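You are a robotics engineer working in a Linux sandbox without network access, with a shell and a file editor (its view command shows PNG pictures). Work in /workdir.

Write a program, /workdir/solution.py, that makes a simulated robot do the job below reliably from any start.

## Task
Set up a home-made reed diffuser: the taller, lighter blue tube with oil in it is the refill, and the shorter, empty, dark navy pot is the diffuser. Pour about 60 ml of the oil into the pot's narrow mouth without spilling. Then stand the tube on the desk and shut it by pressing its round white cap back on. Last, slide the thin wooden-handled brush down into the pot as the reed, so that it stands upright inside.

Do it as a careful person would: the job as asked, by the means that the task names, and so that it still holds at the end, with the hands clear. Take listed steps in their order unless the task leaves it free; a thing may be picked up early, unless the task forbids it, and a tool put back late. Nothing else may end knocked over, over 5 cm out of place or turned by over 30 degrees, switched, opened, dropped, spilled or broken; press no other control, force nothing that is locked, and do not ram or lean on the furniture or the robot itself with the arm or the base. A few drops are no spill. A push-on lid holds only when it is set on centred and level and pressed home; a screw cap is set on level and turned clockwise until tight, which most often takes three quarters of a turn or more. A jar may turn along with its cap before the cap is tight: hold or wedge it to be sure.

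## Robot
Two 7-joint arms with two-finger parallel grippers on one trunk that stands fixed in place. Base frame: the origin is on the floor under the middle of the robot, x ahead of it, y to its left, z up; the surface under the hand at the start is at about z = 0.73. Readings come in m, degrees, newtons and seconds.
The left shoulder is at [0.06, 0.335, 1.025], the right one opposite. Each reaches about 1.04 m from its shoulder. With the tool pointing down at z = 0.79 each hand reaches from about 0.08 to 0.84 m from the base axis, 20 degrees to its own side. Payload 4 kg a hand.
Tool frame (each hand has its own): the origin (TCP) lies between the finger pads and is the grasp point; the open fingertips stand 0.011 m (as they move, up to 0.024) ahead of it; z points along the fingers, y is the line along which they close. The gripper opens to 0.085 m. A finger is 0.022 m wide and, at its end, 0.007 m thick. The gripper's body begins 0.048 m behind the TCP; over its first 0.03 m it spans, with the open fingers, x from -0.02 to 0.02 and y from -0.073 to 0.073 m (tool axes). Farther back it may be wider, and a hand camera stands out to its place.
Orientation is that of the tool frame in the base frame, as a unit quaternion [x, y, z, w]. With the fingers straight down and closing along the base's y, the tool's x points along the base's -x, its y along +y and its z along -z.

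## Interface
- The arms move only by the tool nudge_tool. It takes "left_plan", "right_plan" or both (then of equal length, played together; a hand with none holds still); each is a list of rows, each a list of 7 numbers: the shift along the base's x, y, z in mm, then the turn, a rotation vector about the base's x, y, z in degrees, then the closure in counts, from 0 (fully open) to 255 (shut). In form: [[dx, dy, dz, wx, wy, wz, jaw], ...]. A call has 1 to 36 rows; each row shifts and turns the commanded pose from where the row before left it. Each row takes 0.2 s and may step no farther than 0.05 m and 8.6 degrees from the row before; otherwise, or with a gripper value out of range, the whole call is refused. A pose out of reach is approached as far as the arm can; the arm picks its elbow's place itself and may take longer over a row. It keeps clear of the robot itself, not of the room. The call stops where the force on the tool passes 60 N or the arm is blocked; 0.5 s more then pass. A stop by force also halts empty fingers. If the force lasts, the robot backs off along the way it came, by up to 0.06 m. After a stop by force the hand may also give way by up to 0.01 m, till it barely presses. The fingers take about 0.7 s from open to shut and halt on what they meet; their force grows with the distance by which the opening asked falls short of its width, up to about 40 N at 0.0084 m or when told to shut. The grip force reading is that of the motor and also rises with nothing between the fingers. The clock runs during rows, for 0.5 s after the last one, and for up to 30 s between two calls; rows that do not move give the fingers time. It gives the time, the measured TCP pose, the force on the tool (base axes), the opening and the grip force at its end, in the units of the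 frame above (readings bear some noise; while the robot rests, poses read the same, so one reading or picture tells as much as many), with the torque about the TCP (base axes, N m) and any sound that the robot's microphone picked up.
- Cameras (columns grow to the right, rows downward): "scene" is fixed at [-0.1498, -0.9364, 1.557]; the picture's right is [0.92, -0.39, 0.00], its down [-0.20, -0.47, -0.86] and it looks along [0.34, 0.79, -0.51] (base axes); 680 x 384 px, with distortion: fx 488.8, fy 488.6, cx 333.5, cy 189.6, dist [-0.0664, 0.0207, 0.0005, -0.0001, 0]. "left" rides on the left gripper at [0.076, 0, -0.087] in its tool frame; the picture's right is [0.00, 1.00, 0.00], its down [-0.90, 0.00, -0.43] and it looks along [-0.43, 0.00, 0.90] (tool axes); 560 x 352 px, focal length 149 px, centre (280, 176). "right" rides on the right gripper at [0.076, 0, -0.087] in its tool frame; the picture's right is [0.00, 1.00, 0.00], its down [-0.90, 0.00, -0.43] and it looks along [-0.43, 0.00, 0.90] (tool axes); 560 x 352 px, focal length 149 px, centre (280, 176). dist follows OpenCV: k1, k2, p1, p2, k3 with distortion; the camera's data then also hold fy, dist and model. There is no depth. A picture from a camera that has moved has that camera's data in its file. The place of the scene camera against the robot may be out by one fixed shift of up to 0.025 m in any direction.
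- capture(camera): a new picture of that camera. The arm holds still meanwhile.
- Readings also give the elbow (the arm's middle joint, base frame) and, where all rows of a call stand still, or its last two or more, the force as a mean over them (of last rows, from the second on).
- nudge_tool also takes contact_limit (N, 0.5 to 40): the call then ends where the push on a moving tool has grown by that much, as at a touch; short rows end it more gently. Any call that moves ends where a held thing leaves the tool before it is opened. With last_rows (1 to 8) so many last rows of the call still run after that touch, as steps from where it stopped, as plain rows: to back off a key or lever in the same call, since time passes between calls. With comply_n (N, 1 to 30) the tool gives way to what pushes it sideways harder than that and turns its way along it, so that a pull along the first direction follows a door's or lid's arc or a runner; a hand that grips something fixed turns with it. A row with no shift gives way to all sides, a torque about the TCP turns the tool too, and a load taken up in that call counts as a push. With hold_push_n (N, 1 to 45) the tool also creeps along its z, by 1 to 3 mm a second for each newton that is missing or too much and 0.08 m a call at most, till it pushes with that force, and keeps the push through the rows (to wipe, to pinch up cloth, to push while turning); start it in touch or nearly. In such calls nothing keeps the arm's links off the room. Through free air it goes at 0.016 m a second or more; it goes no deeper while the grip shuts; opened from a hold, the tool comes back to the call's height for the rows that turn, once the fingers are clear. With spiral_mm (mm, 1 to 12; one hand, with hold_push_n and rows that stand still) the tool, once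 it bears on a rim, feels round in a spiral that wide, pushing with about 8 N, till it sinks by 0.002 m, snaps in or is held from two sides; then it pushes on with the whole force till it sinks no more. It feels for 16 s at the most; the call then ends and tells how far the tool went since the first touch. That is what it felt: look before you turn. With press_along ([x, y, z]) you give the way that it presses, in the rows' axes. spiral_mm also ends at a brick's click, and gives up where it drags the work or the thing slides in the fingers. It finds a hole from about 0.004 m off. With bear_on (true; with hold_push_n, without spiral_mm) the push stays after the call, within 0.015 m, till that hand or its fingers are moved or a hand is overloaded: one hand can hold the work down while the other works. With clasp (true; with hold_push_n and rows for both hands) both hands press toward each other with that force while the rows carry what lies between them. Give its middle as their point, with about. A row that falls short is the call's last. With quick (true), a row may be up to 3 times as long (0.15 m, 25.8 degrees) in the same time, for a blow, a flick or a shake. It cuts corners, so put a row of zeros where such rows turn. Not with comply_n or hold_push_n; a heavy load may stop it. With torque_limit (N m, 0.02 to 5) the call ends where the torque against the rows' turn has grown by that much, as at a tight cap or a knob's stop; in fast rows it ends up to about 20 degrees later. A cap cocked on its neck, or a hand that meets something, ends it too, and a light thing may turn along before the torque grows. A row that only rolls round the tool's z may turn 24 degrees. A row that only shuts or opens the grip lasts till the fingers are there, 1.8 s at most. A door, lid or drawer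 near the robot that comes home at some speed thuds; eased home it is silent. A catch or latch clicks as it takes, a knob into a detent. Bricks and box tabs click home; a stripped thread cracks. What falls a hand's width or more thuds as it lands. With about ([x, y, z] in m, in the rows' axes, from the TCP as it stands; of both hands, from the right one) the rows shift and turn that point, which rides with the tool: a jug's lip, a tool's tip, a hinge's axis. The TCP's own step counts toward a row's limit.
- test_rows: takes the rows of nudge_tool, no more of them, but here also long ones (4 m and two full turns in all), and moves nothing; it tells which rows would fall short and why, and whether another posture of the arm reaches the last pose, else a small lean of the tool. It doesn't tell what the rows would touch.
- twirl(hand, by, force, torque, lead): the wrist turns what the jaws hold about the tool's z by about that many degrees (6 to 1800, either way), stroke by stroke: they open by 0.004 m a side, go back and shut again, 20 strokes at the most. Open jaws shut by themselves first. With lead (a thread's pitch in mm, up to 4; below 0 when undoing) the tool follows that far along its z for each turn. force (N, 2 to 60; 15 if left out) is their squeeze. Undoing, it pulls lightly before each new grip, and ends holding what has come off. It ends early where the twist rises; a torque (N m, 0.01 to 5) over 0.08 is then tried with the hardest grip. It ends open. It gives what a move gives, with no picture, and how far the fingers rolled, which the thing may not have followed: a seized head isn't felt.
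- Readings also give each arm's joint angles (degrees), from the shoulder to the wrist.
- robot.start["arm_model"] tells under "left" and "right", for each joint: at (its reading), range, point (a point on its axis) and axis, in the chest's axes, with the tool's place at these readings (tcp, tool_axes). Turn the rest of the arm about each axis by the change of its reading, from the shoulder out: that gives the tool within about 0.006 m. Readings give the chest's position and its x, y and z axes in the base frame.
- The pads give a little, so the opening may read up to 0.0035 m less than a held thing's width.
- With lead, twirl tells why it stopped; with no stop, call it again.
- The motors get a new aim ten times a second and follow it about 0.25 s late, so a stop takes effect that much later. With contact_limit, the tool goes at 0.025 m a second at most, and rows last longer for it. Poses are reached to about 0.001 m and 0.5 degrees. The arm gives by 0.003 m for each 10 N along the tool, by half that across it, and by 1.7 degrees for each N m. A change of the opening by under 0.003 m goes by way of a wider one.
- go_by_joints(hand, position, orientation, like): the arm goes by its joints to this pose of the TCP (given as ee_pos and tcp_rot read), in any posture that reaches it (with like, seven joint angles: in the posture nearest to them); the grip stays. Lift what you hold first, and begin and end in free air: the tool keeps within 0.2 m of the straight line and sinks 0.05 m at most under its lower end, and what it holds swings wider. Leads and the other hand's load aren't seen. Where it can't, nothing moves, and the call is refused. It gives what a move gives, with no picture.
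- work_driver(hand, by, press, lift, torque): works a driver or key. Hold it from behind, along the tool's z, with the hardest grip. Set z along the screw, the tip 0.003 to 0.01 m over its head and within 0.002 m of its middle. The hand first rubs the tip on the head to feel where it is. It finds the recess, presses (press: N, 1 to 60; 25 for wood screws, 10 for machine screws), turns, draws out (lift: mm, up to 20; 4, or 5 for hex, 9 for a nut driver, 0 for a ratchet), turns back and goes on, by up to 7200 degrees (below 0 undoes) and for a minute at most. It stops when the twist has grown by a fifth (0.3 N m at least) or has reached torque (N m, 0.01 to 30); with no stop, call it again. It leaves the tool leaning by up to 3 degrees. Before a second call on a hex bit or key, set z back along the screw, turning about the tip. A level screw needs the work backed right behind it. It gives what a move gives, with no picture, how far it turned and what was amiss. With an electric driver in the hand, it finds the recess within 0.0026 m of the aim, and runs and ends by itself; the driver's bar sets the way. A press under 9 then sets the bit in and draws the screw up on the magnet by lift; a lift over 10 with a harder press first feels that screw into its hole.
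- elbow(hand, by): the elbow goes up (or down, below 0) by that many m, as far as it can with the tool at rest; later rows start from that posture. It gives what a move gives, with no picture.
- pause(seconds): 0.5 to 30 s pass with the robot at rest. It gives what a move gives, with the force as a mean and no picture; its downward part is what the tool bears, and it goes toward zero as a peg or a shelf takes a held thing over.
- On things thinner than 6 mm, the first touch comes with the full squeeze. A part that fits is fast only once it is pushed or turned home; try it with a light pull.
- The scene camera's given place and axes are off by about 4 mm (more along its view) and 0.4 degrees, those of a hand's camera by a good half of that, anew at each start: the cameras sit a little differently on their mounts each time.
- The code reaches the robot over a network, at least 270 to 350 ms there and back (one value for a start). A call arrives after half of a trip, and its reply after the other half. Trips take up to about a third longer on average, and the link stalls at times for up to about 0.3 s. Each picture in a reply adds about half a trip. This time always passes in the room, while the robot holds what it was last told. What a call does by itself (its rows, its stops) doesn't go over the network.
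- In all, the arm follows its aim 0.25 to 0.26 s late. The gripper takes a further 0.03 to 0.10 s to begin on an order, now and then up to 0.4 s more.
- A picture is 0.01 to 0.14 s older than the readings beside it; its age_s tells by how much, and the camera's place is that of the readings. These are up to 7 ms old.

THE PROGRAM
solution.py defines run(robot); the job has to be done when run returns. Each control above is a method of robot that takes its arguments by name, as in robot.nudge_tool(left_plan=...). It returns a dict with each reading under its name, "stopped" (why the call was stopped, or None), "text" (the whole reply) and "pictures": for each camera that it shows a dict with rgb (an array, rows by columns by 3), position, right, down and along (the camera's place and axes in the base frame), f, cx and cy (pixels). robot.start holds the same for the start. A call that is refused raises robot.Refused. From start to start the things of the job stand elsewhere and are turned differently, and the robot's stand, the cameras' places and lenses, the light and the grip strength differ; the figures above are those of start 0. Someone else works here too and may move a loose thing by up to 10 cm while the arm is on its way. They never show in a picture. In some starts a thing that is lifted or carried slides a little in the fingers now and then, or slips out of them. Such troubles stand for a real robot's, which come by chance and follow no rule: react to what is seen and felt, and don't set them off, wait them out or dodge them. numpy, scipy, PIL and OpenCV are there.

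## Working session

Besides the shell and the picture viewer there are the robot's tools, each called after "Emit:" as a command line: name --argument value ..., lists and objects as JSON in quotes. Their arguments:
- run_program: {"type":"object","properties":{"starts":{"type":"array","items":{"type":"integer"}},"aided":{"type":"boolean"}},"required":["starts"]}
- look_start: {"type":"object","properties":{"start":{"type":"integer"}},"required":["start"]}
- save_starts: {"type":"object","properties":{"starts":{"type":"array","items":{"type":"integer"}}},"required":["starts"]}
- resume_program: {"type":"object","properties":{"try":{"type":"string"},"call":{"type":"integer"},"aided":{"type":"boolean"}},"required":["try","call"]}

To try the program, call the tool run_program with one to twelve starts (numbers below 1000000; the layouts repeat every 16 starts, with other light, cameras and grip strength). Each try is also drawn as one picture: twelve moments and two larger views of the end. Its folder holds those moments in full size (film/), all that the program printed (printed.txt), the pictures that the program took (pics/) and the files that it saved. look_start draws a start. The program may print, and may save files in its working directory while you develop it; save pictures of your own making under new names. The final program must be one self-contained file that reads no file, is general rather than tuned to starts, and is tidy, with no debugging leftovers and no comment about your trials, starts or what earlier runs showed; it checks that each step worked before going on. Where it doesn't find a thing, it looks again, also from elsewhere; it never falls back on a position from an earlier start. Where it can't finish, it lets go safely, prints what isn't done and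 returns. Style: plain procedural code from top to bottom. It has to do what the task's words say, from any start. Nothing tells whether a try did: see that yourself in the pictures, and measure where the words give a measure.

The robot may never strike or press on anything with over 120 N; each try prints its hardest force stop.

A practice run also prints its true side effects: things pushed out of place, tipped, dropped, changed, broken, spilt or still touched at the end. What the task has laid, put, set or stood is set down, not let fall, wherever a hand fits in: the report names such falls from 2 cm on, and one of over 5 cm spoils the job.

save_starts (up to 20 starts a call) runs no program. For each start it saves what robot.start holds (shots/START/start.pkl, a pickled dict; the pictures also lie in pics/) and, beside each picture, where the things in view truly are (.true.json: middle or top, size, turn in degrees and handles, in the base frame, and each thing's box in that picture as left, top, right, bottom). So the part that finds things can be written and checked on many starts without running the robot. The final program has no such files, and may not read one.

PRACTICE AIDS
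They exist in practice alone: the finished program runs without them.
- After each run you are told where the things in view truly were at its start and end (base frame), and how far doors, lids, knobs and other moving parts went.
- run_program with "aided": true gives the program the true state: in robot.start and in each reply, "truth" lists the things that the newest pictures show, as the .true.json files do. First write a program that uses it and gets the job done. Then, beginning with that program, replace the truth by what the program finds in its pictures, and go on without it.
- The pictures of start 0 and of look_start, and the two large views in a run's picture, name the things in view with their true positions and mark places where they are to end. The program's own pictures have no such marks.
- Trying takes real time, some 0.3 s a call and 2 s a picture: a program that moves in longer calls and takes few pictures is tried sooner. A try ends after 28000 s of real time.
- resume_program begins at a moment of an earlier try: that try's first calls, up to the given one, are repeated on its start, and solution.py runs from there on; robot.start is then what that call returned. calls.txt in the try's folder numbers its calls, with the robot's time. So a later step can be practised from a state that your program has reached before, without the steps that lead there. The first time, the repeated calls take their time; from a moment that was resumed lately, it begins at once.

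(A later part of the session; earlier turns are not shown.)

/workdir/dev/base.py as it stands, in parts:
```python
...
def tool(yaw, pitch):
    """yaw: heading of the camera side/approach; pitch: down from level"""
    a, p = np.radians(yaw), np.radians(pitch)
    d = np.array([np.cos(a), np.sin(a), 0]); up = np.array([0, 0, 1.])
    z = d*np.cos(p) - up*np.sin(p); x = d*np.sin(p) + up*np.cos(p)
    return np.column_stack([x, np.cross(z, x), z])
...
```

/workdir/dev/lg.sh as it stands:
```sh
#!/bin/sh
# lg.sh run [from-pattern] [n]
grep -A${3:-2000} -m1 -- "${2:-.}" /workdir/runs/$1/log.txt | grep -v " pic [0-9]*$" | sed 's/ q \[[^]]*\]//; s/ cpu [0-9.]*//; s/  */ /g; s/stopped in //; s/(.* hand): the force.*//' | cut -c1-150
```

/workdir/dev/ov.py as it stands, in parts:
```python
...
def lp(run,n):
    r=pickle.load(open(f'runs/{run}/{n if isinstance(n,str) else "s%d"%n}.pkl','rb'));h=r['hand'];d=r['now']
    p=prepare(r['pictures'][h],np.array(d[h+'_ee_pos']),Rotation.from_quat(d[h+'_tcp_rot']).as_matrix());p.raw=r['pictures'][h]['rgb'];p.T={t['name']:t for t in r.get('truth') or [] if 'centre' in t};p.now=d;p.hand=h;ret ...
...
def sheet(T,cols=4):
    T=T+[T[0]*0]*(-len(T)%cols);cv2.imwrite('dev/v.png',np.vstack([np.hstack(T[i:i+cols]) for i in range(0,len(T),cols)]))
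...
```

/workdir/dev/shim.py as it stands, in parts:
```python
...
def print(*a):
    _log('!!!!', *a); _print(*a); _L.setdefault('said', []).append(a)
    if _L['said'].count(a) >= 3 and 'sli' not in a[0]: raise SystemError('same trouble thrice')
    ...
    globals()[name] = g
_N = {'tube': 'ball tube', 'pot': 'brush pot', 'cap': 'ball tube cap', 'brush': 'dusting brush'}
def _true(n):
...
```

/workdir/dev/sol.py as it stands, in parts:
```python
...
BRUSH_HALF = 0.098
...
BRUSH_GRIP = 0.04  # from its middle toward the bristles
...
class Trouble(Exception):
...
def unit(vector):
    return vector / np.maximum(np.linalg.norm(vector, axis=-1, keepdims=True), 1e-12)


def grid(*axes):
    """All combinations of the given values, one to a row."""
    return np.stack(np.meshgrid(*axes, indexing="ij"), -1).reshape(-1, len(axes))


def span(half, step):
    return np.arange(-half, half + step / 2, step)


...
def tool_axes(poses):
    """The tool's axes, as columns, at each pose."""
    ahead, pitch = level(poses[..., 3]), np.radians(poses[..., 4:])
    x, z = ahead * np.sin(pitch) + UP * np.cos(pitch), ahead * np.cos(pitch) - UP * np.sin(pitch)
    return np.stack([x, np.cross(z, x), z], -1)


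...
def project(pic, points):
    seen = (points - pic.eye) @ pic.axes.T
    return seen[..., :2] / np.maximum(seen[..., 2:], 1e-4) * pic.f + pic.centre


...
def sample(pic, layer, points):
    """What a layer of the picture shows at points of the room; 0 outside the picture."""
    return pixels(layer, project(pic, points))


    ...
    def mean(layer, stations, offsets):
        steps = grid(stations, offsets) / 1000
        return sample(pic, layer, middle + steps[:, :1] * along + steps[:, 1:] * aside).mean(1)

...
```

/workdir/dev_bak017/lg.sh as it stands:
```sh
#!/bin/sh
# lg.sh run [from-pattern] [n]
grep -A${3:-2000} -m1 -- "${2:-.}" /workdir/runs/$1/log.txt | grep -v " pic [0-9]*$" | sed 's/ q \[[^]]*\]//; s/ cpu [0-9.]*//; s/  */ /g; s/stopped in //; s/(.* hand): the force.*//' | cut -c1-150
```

```bash
cd /workdir
dev/lg.sh 018_start12 "OIL pot" 50 | grep -v "fit[0-9]" | cut -c1-140; grep WAY runs/018_start12/log.txt | head -2; for s in 6 8 9 11 12 15; do echo $s $(grep -h "OIL\|TILTED" runs/018_start$s/log.txt | cut -c1-20 | head -8); done
```

```text
 OIL pot 61.063164678843236
 load tube [ 53.4 0.3 -31.1] pitch 30.6 slid 0.8 tilt 0.0 at [ 433.4 -185.3 911.1] TRUE [0.435, -0.188, 0.844] tilt 1
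 OIL tube 96.20867681806808
 c43 t118 nudge r [ 475.1 -157.1 850.6 112.6 30.3] w48.2 F [0.0, 0.4, -1.1] 
 load tube [ 52.8 -0.4 -30.8] pitch 30.4 slid 0.6 tilt -0.1 at [ 474.7 -157.2 911.7] TRUE [0.476, -0.16, 0.845] tilt 0
 c45 t122 nudge r [ 516.1 -129.8 850.1 89.9 30.1] w48.2 F [0.0, 0.0, -1.9] 
 load tube [ 53.4 -1. -31. ] pitch 30.4 slid 0.6 tilt -0.3 at [ 515.1 -129.8 911.8] TRUE [0.516, -0.132, 0.845] tilt 0
 c47 t124 nudge r [ 515.9 -129.8 850.1 89.9 30.1] w48.2 F [0.21, 0.1, -1.16] 
 c48 t126 nudge r [ 516.6 -129.7 834.3 90. 30.1] w48.2 F [-1.1, -0.9, 11.2] 
 c49 t127 nudge r [ 517. -128.9 831. 89.8 30.3] w48.2 F [-0.9, -1.3, 19.9] 
 c50 t129 nudge r [ 517.4 -130.8 828.8 89.9 30.4] w48.2 F [-0.2, -0.1, -0.7] STOP row 5 
 c51 t131 nudge r [ 517.5 -130.8 828.9 89.8 30.7] w85.1 F [-0.36, -0.1, -0.49] 
 c52 t133 nudge r [ 517.5 -178.9 857.7 89.8 30.7] w85.1 F [-0.7, 0.4, 0.3] 
 c53 t136 nudge r [ 516.5 -178.6 1099.9 89.7 30.9] w85.1 F [0.4, -1.0, 0.3] 
 c54 t137 nudge r [ 517.1 -178.4 1099.3 89.8 30.7] w85.1 F [-0.06, 0.04, 0.05] 
 c55 t145 go_by r [ 360.5 -169.8 1100.1 0.2 89.8] w85.1 F [0.2, 0.8, -0.1] 
 TILTED tube TRUE [0.43, -0.161, 0.754] tilt 90
 c57 t150 go_by l [ 359.7 169.7 1100.1 0.1 90.1] w85.1 F [0.5, -0.7, -0.4] 
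 TILTED tube TRUE [0.43, -0.161, 0.754] tilt 90
 c59 t153 go_by l [ 540.7 300.5 1099.9 0.1 90. ] w85.1 F [-0.3, 0.0, -0.5] 
 TILTED tube TRUE [0.43, -0.161, 0.754] tilt 90
 c61 t156 go_by r [ 540.1 -301. 1099.7 -0.3 90. ] w85.1 F [0.7, -0.2, 0.2] 
 TILTED tube TRUE [0.43, -0.161, 0.754] tilt 90
 search tube [ 424.5 -161. ] [] 0.61 TRUE [0.43, -0.161, 0.754] tilt 90
 search pot [ 364.5 -115.5] [] 0.75 TRUE [0.363, -0.116, 0.785] tilt 0
 search cap [ 623. -168.5] [] 0.41 TRUE [0.339, -0.216, 0.741] tilt 0
 search brush [ 404. -285.5] [90.8] 0.84 TRUE [0.403, -0.289, 0.734] tilt 89
 c63 t161 go_by l [ 329.5 419.9 1100.4 30. 90. ] w85.1 F [-0.1, -0.5, 0.0] 
 TILTED tube TRUE [0.43, -0.161, 0.754] tilt 90
 c65 t164 go_by r [ 329.6 -420.5 1100.1 -29.8 89.9] w85.1 F [0.1, 0.7, 0.2] 
 TILTED tube TRUE [0.43, -0.161, 0.754] tilt 90
 search tube [ 424.5 -161. ] [] 0.61 TRUE [0.43, -0.161, 0.754] tilt 90
 search pot [ 364.5 -116.5] [] 0.77 TRUE [0.363, -0.116, 0.785] tilt 0
 search cap [ 648. -229.5] [] 0.42 TRUE [0.339, -0.216, 0.741] tilt 0
 search brush [ 404. -285.5] [90.8] 0.84 TRUE [0.403, -0.289, 0.734] tilt 89
  WAY 4.12 (room 2.97) right [-45.9  33.3 -47.5  92.4 -38.2  71.9 107.7] {'heading': 90.0, 'toward': 135.0} cpu 1.3
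  WAY 4.31 (room 3.07) left [ 55.3  20.2  41.  106.4 -87.7  56.8 109.5] {'heading': -75.0, 'toward': -120.0} cpu 1.3
6 OIL tube 152.00 OIL pot 61.0026 OIL tube 95.647
8 OIL tube 151.82 OIL pot 62.2470 OIL tube 94.032
9 OIL tube 151.66 OIL pot 54.8632 OIL tube 95.308
11 OIL tube 151.91 OIL pot 58.4312 OIL tube 95.421
12 OIL tube 151.64 OIL pot 61.0631 OIL tube 96.208 TILTED tube TRUE [ TILTED tube TRUE [ TILTED tube TRUE [ TILTED tube TRUE [ TILTED tube TRUE [
15 OIL tube 151.85 OIL pot 53.3258 OIL tube 97.946 OIL pot 62.0170 OIL tube 87.812
```

View /workdir/runs/018_start12/film.png

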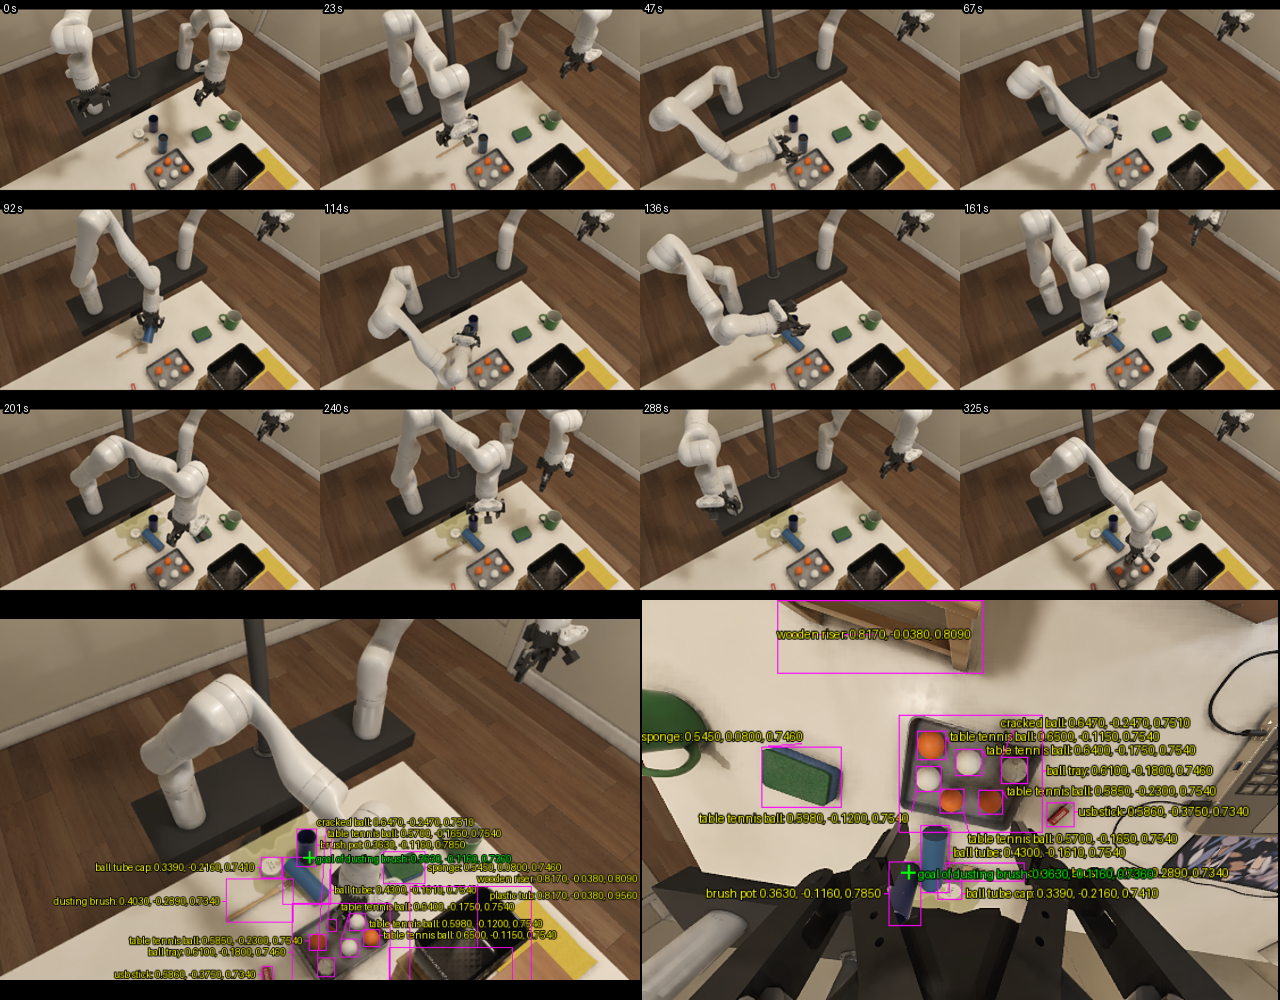

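```bash
cd /workdir && cat > /tmp/t.py <<'E'
import sys; sys.path.insert(0,'dev')
from ov import *
from scipy.ndimage import label, binary_opening
T=[]
for run,n in [('018_start12',1),('018_start12',3),('018_start9',1),('017_start19',3),('017_start0',4),('018_start6',3)]:
    p=lp(run,n)
    if p.hand=='left': p=lp(run,n+1 if n%2 else n-1)
    g=np.log(cv2.GaussianBlur(p.grey,(0,0),.8)+.02);sl=np.hypot(*np.gradient(g))
    m=binary_opening((p.white>0)&(sl<0.025),iterations=2);L,k=label(m);m=m&(np.bincount(L.ravel())[L]>1500)
    im=p.raw[...,::-1].copy();a=im.copy();a[p.white>0]=(0,0,255);a[m]=(0,255,0)
    c=np.round(project(p,np.array(p.T['ball tray']['centre'])-[.08,0,0])).astype(int);x=max(c[0]-95,0);y=max(c[1]-95,0)
    T+= [cv2.resize(q[y:y+190,x:x+190],(380,380),interpolation=cv2.INTER_NEAREST) for q in (im,(a*.4+im*.6).astype(np.uint8))]
sheet(T)
E
python /tmp/t.py
```

```text
Traceback (most recent call last):
  File "/tmp/t.py", line 11, in <module>
    c=np.round(project(p,np.array(p.T['ball tray']['centre'])-[.08,0,0])).astype(int);x=max(c[0]-95,0);y=max(c[1]-95,0)
                                  ~~~^^^^^^^^^^^^^
KeyError: 'ball tray'
```

View /workdir/dev/v.png

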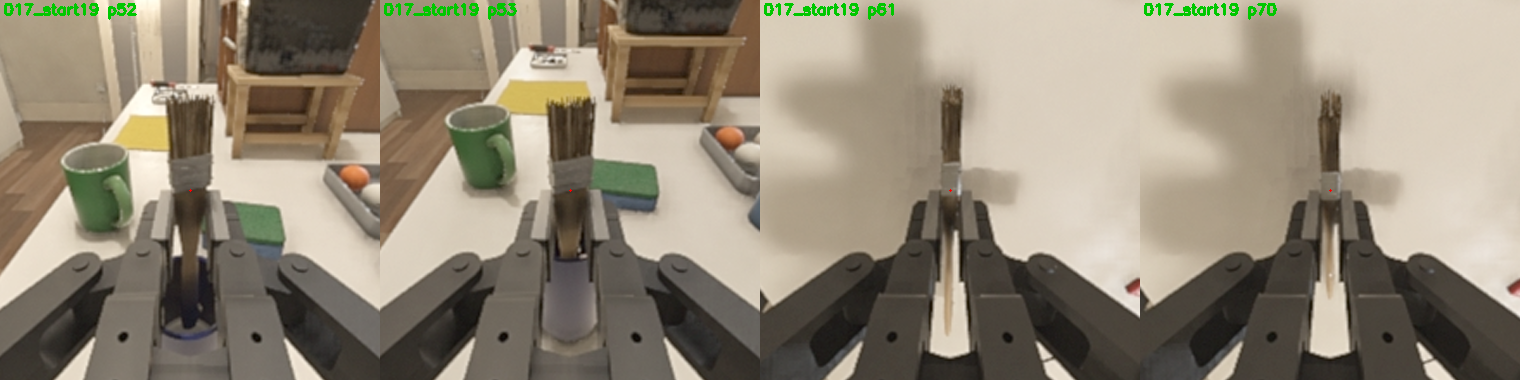

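```bash
cd /workdir && sed -i "s/np.array(p.T\['ball tray'\]\['centre'\])-\[.08,0,0\]/np.array([.54,-.14,.74])/" /tmp/t.py && python /tmp/t.py && echo ok
```

```text
ok
```

View /workdir/dev/v.png

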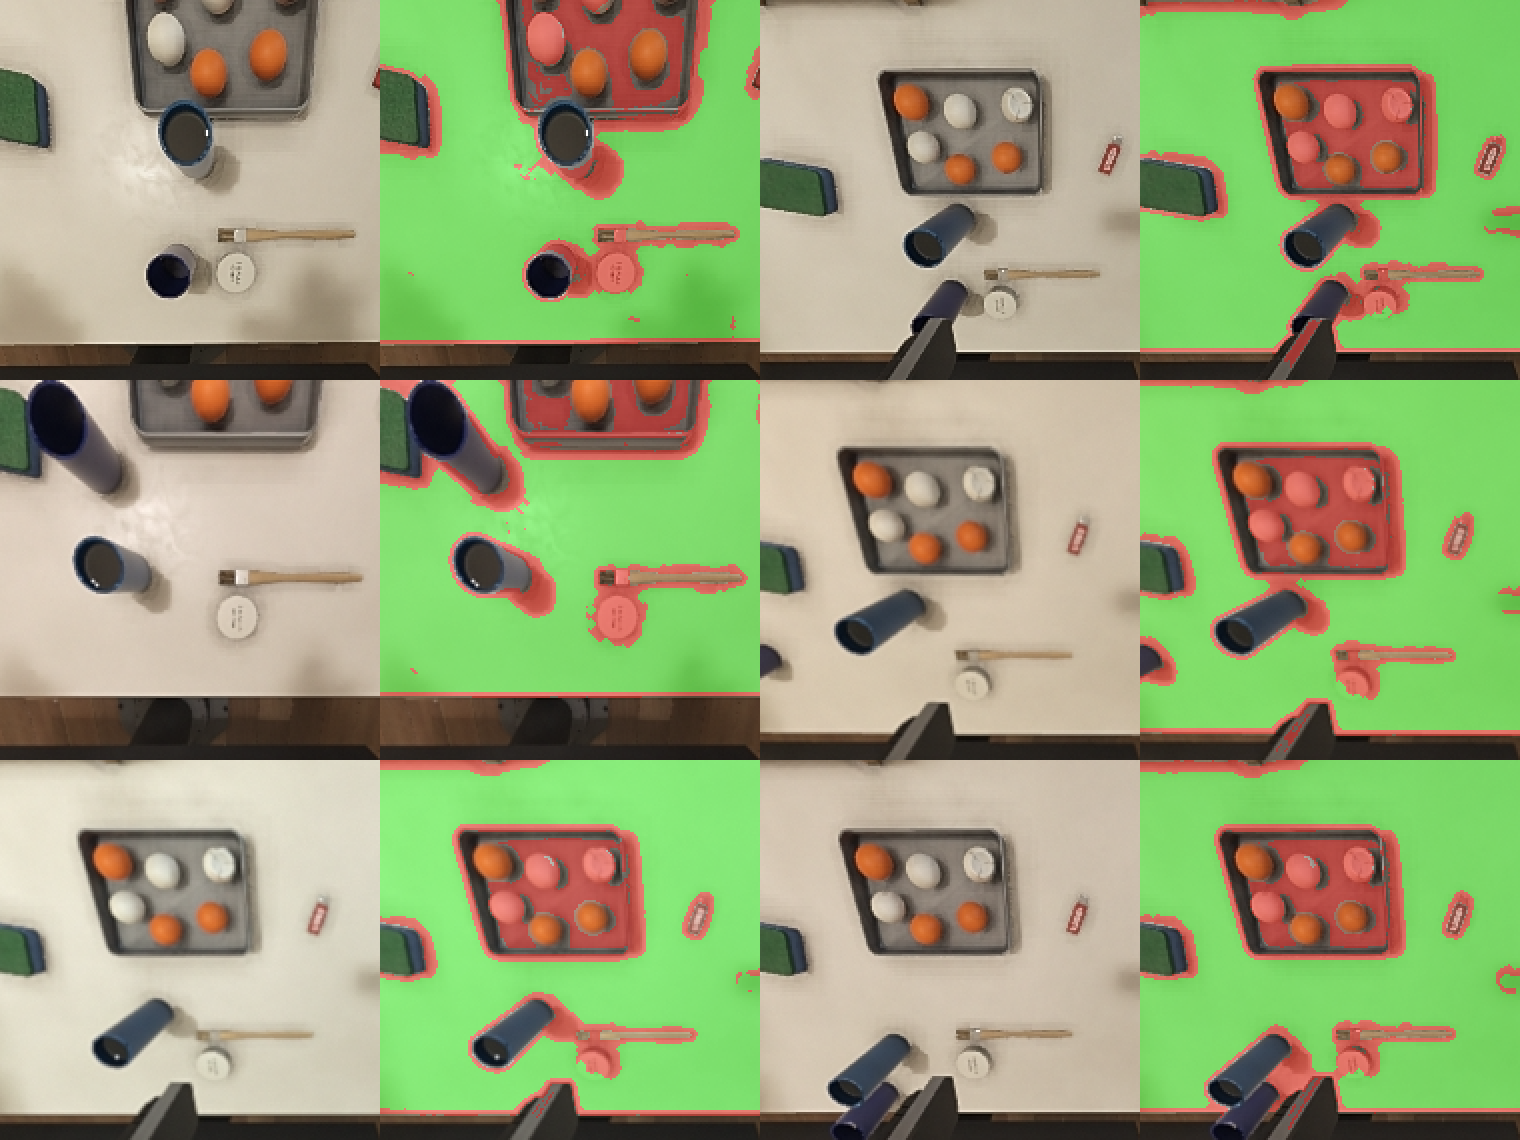

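```bash
cd /workdir && F='s/ q \[[^]]*\]//; s/ cpu [0-9.]*//; s/  */ /g; s/stopped in //; s/(.* hand): the force.*//; s/ F \[[^]]*\]//'; for s in 8 9 15; do echo == $s; grep -v " pic [0-9]*$\|fit[0-9]\|ferrule" runs/018_start$s/log.txt | grep -B7 "!!!!" | sed "$F" | cut -c1-150; done; grep -h "TIP" runs/018_start*/log.txt | sed 's/  */ /g' | paste - - - - -
```

```text
== 8
 c110 t277 nudge l [ 398.2 -177. 757.2 90.1 104.2] w16.8 
 load brush [-38.7 0.3 32.7] pitch 104.2 slid 1.0 tilt 0.0 at [ 398.5 -222.5 735. ] TRUE [0.399, -0.222, 0.734] tilt 89
 c112 t279 nudge l [ 399. -175.5 787.5 90. 104.2] w16.3 
 load brush [-37.7 0.3 32.5] pitch 104.2 slid 0.0 tilt -0.0 at [ 399.2 -220. 765.3] TRUE [0.399, -0.22, 0.763] tilt 89
 TIP pic37 -2.5 sup 0.23
 c114 t282 nudge l [ 398.6 -162.4 925.8 90. 104.2] w16.3 
 c115 t285 nudge l [361.9 -77. 923.9 52. 95. ] w0.0 thud STOP row 10 (left hand): the held thing left the tool; the commanded pose is now the
!!!! While standing the brush in the pot, the hand was stopped on its way.
--
 load brush [-40.9 -0.2 18. ] pitch 85.9 slid 1.0 tilt 0.0 at [ 328. -128.3 765. ] TRUE [0.328, -0.13, 0.764] tilt 89
 TIP pic45 -30.0 sup 0.19
 c142 t343 nudge r [ 348.9 -101.1 924.9 53.5 85.9] w16.7 
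 c143 t347 nudge r [336.4 33.1 924.4 -15.1 90. ] w16.7 
 load brush [-41.4 -0.2 17.9] pitch 85.9 slid 1.5 tilt 4.1 at [296.5 44.1 906.5] TRUE [0.296, 0.043, 0.906] tilt 94
 top pot [408.5 12.5 838.6] TRUE [0.409, 0.01, 0.785] tilt 0
 c145 t353 nudge r [ 371.7 23.8 1034.2 -15. 26.5] w0.1 thud, thud, thud STOP row 17 (right hand): the held thing left the tool; the commanded pose is 
!!!! While standing the brush in the pot, the hand was stopped on its way.
== 9
 c71 t187 nudge r [ 399. -200.9 786. 0.1 89.9] w55.6 
 load cap [-0.4 0.6 6.5] pitch 89.7 slid 2.2 tilt 0.2 at [ 398.6 -201.5 779.5] TRUE [0.401, -0.201, 0.773] tilt 0
 c73 t190 nudge r [ 398.7 -199.4 925.8 0.1 89.8] w55.6 
 c74 t193 nudge r [377.4 -38.5 924.9 0.1 89.9] w55.6 
 load cap [ 0.7 -1.6 16.7] pitch 102.5 slid 11.3 tilt -12.7 at [378.1 -37. 908.2] TRUE [0.379, -0.039, 0.911] tilt 39
 top tube [447.7 -40.2 862.4] TRUE [0.449, -0.04, 0.797] tilt 0
 c76 t196 nudge r [449.4 -42.8 913.5 -0. 102.9] w55.6 
!!!! While capping the tube, the cap has slid too far in the fingers.
--
 c144 t353 nudge l [ 454.4 -222.1 757.9 88.4 104. ] w16.8 
 load brush [-40. -0. 33.6] pitch 104.0 slid 2.0 tilt 0.0 at [ 452.9 -269. 735. ] TRUE [0.453, -0.272, 0.734] tilt 90
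 c146 t356 nudge l [ 453. -221.7 785.7 89.2 104. ] w16.8 
 load brush [-39.5 -0. 33.4] pitch 104.0 slid 1.5 tilt -0.0 at [ 452.4 -268.1 762.8] TRUE [0.452, -0.272, 0.762] tilt 90
 TIP pic48 -1.0 sup 0.21
 c148 t359 nudge l [ 455.1 -208.3 925.2 89.3 104. ] w16.8 
 c149 t363 nudge l [495.5 -82.5 925.7 10.5 96.8] w0.0 thud STOP row 18 (left hand): the held thing left the tool; the commanded pose is now the
!!!! While standing the brush in the pot, the hand was stopped on its way.
--
 c157 t382 go_by l [ 540.6 300.1 1099.6 -0.1 90. ] w85.3 
 c159 t386 go_by r [ 540.1 -300.2 1099.7 0.2 89.9] w85.0 
 search tube [573. -31.5] [] 0.44 TRUE [0.452, -0.039, 0.797] tilt 0
 search pot [567.5 -32.5] [] 0.78 TRUE [0.567, -0.033, 0.785] tilt 0
 search brush [419.5 -93. ] [20.2] 0.86 TRUE [0.419, -0.094, 0.734] tilt 89
 WAY 63.05 (room 60.35) right [ 19.8 19.2 -19.3 74.6 7.5 83.5 -18.3] {'heading': -45.0, 'pitch': 86.0}
 WAY 70.08 (room 68.24) right [ 19.8 19.2 -19.3 74.6 7.5 83.5 -18.3] {'heading': -30.0, 'pitch': 86.0}
!!!! While standing the brush in the pot, neither hand has a clear way.
--
 c167 t401 go_by l [ 540.6 300.3 1099.8 0. 90.1] w85.3 
 c169 t404 go_by r [ 539.8 -300. 1099.5 -0.2 90.1] w85.0 
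 search tube [570. -39.] [] 0.48 TRUE [0.452, -0.039, 0.797] tilt 0
 search pot [569.5 -32. ] [] 0.79 TRUE [0.567, -0.033, 0.785] tilt 0
 search brush [419.5 -93.5] [20.2] 0.87 TRUE [0.419, -0.094, 0.734] tilt 89
 WAY 72.34 (room 69.62) right [ 19.8 19.1 -19.3 74.6 7.5 83.5 -18.2] {'heading': -45.0, 'pitch': 86.0}
 WAY 83.19 (room 81.34) right [ 19.8 19.1 -19.3 74.6 7.5 83.5 -18.2] {'heading': -30.0, 'pitch': 86.0}
!!!! While standing the brush in the pot, neither hand has a clear way.
--
 c177 t420 go_by r [ 540.6 -300.2 1100. -0. 90.3] w85.0 
 c179 t423 go_by l [ 539.9 300.3 1100.1 0.1 90.2] w85.3 
 search tube [568. -38.5] [] 0.51 TRUE [0.452, -0.039, 0.797] tilt 0
 search pot [570. -32.5] [] 0.79 TRUE [0.567, -0.033, 0.785] tilt 0
 search brush [419. -93.5] [20.6] 0.86 TRUE [0.419, -0.094, 0.734] tilt 89
 WAY 74.63 (room 71.91) right [ 19.8 19.1 -19.3 74.7 7.4 83.4 -17.9] {'heading': -45.0, 'pitch': 86.0}
 WAY 85.29 (room 83.44) right [ 19.8 19.1 -19.3 74.7 7.4 83.4 -17.9] {'heading': -30.0, 'pitch': 86.0}
!!!! While standing the brush in the pot, neither hand has a clear way.
== 15
 search brush [ 398.5 -222.5] [90.] 0.93 TRUE [0.4, -0.222, 0.734] tilt 89
 c142 t374 nudge l [ 398.3 -177.7 764.1 89.8 103.9] w38.7 
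 c143 t377 nudge l [ 398.9 -178.1 754.7 89.8 103.9] w38.7 STOP row 10 
 c144 t379 nudge l [ 398.6 -177.6 757. 89.8 103.9] w38.7 
 c145 t381 nudge l [ 398.5 -177.5 756.6 89.8 103.9] w16.5 
 load brush [-38.5 0.1 31.8] pitch 103.9 slid 0.0 tilt 0.0 at [ 398.5 -222.5 735. ] TRUE [0.399, -0.222, 0.734] tilt 89
 c147 t383 nudge l [ 398.6 -177.1 787.1 89.8 103.9] w0.1 
!!!! While standing the brush in the pot, the brush is not in the fingers.
 TIP pic39 0.0 sup 0.21	 TIP pic42 0.0 sup 0.19	 TIP pic60 0.0 sup 0.22	 TIP pic63 -13.5 sup 0.33	 TIP pic37 -3.0 sup 0.19
 TIP pic40 23.5 sup 0.19	 TIP pic37 -2.5 sup 0.23	 TIP pic45 -30.0 sup 0.19	 TIP pic54 -1.0 sup 0.25	 TIP pic57 -1.0 sup 0.25
 TIP pic48 -1.0 sup 0.21				
```

```bash
cd /workdir
grep TIP runs/018_start{6,11,15}/log.txt | sed 's/  */ /g'; python dev/ov.py 018_start11 p42 018_start15 p63 018_start6 p40 018_start8 p57 p59 p61 018_start6 p42 p44
```

```text
runs/018_start6/log.txt: TIP pic37 -3.0 sup 0.19
runs/018_start6/log.txt: TIP pic40 23.5 sup 0.19
runs/018_start11/log.txt: TIP pic39 0.0 sup 0.21
runs/018_start11/log.txt: TIP pic42 0.0 sup 0.19
runs/018_start15/log.txt: TIP pic60 0.0 sup 0.22
runs/018_start15/log.txt: TIP pic63 -13.5 sup 0.33
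```

View /workdir/dev/v.png

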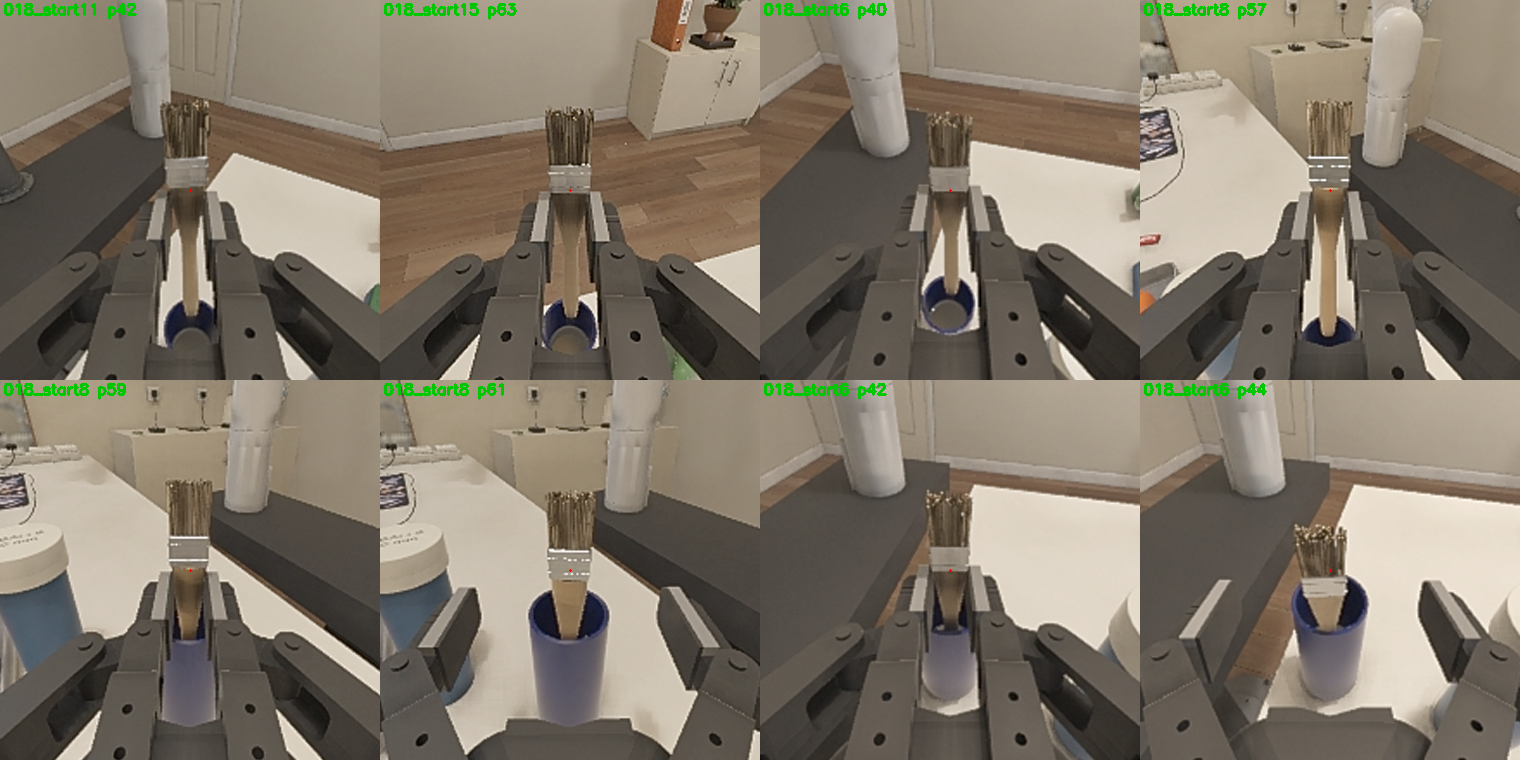

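```bash
cd /workdir && cat > /tmp/t.py <<'E'
import sys,re,glob; sys.path.insert(0,'dev')
from ov import *
def fit_tip(pic, middle, axes):
    turns = grid(span(5, 0.5), span(16, 0.25))
    rays = -unit(np.c_[np.ones(len(turns)), np.tan(np.radians(turns))]) @ axes.T
    grip, length = middle + BRUSH_GRIP * axes[:, 0], BRUSH_GRIP + BRUSH_HALF
    def wood(first, last):
        return sample(pic, pic.wood * (pic.grey > 0.25), grip + rays[:, None] * (length + np.arange(first, last)[:, None] / 1000)).mean(1)
    marks = (wood(-50, -15) + wood(-15, 0)) / 2 - wood(0, 15) / 2
    return turns[marks.argmax(), 1], marks.max()
for f in sorted(glob.glob('runs/01[78]_*/log.txt')):
    run=f.split('/')[1];O=[]
    for l in open(f):
        if l.startswith('  pic'): n=int(l.split()[1])
        m=re.match(r' +load brush \[(.*?)\] pitch ([\d.]+)',l)
        if m:
            p=lp(run,n);t=p.T.get('dusting brush');off=np.array(m[1].split(),float)/1000;pit=float(m[2])
            tp=np.degrees(np.arctan2(-p.tool[2,2],p.tool[2,0]))
            if p.tcp[2]<.76: p0=tp;ax=tool_axes(np.array([0,0,0,0,p0])).T;o0=(np.array(t['centre'])+[0,0,.001]-p.tcp)@p.tool;continue
            if '017' in run: off,pit=o0,p0
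            if p.tcp[2]<.8 or .98<p.tcp[2]<1.02:
                a,s=fit_tip(p,p.tcp+p.tool@off,p.tool@ax);O.append('%d%s p%.0f: %+.1f %.2f (t%d)'%(n,'L' if p.tcp[2]<.8 else 'E',pit,a,s,t['tilt']))
    print(run,' | '.join(O))
E
python /tmp/t.py
```

```text
017_start0 46L p95: +0.2 0.96 (t89)
017_start19 49L p100: -0.5 0.96 (t89)
017_start2 40L p90: +8.0 0.97 (t90)
017_start5 70L p95: +1.0 0.97 (t89)
018_start11 39L p104: -0.2 0.96 (t89) | 42E p104: +0.0 0.93 (t1)
018_start12 
018_start15 60L p104: -0.2 0.97 (t89) | 63E p104: +7.2 0.96 (t1)
018_start6 37L p110: +1.2 0.93 (t89) | 40E p110: +1.5 0.92 (t1)
018_start8 37L p104: +0.8 0.97 (t89) | 45L p86: +11.8 0.98 (t89) | 54L p98: +0.2 0.96 (t89) | 57E p98: +0.0 0.95 (t1)
018_start9 48L p104: +0.0 0.95 (t90)
```

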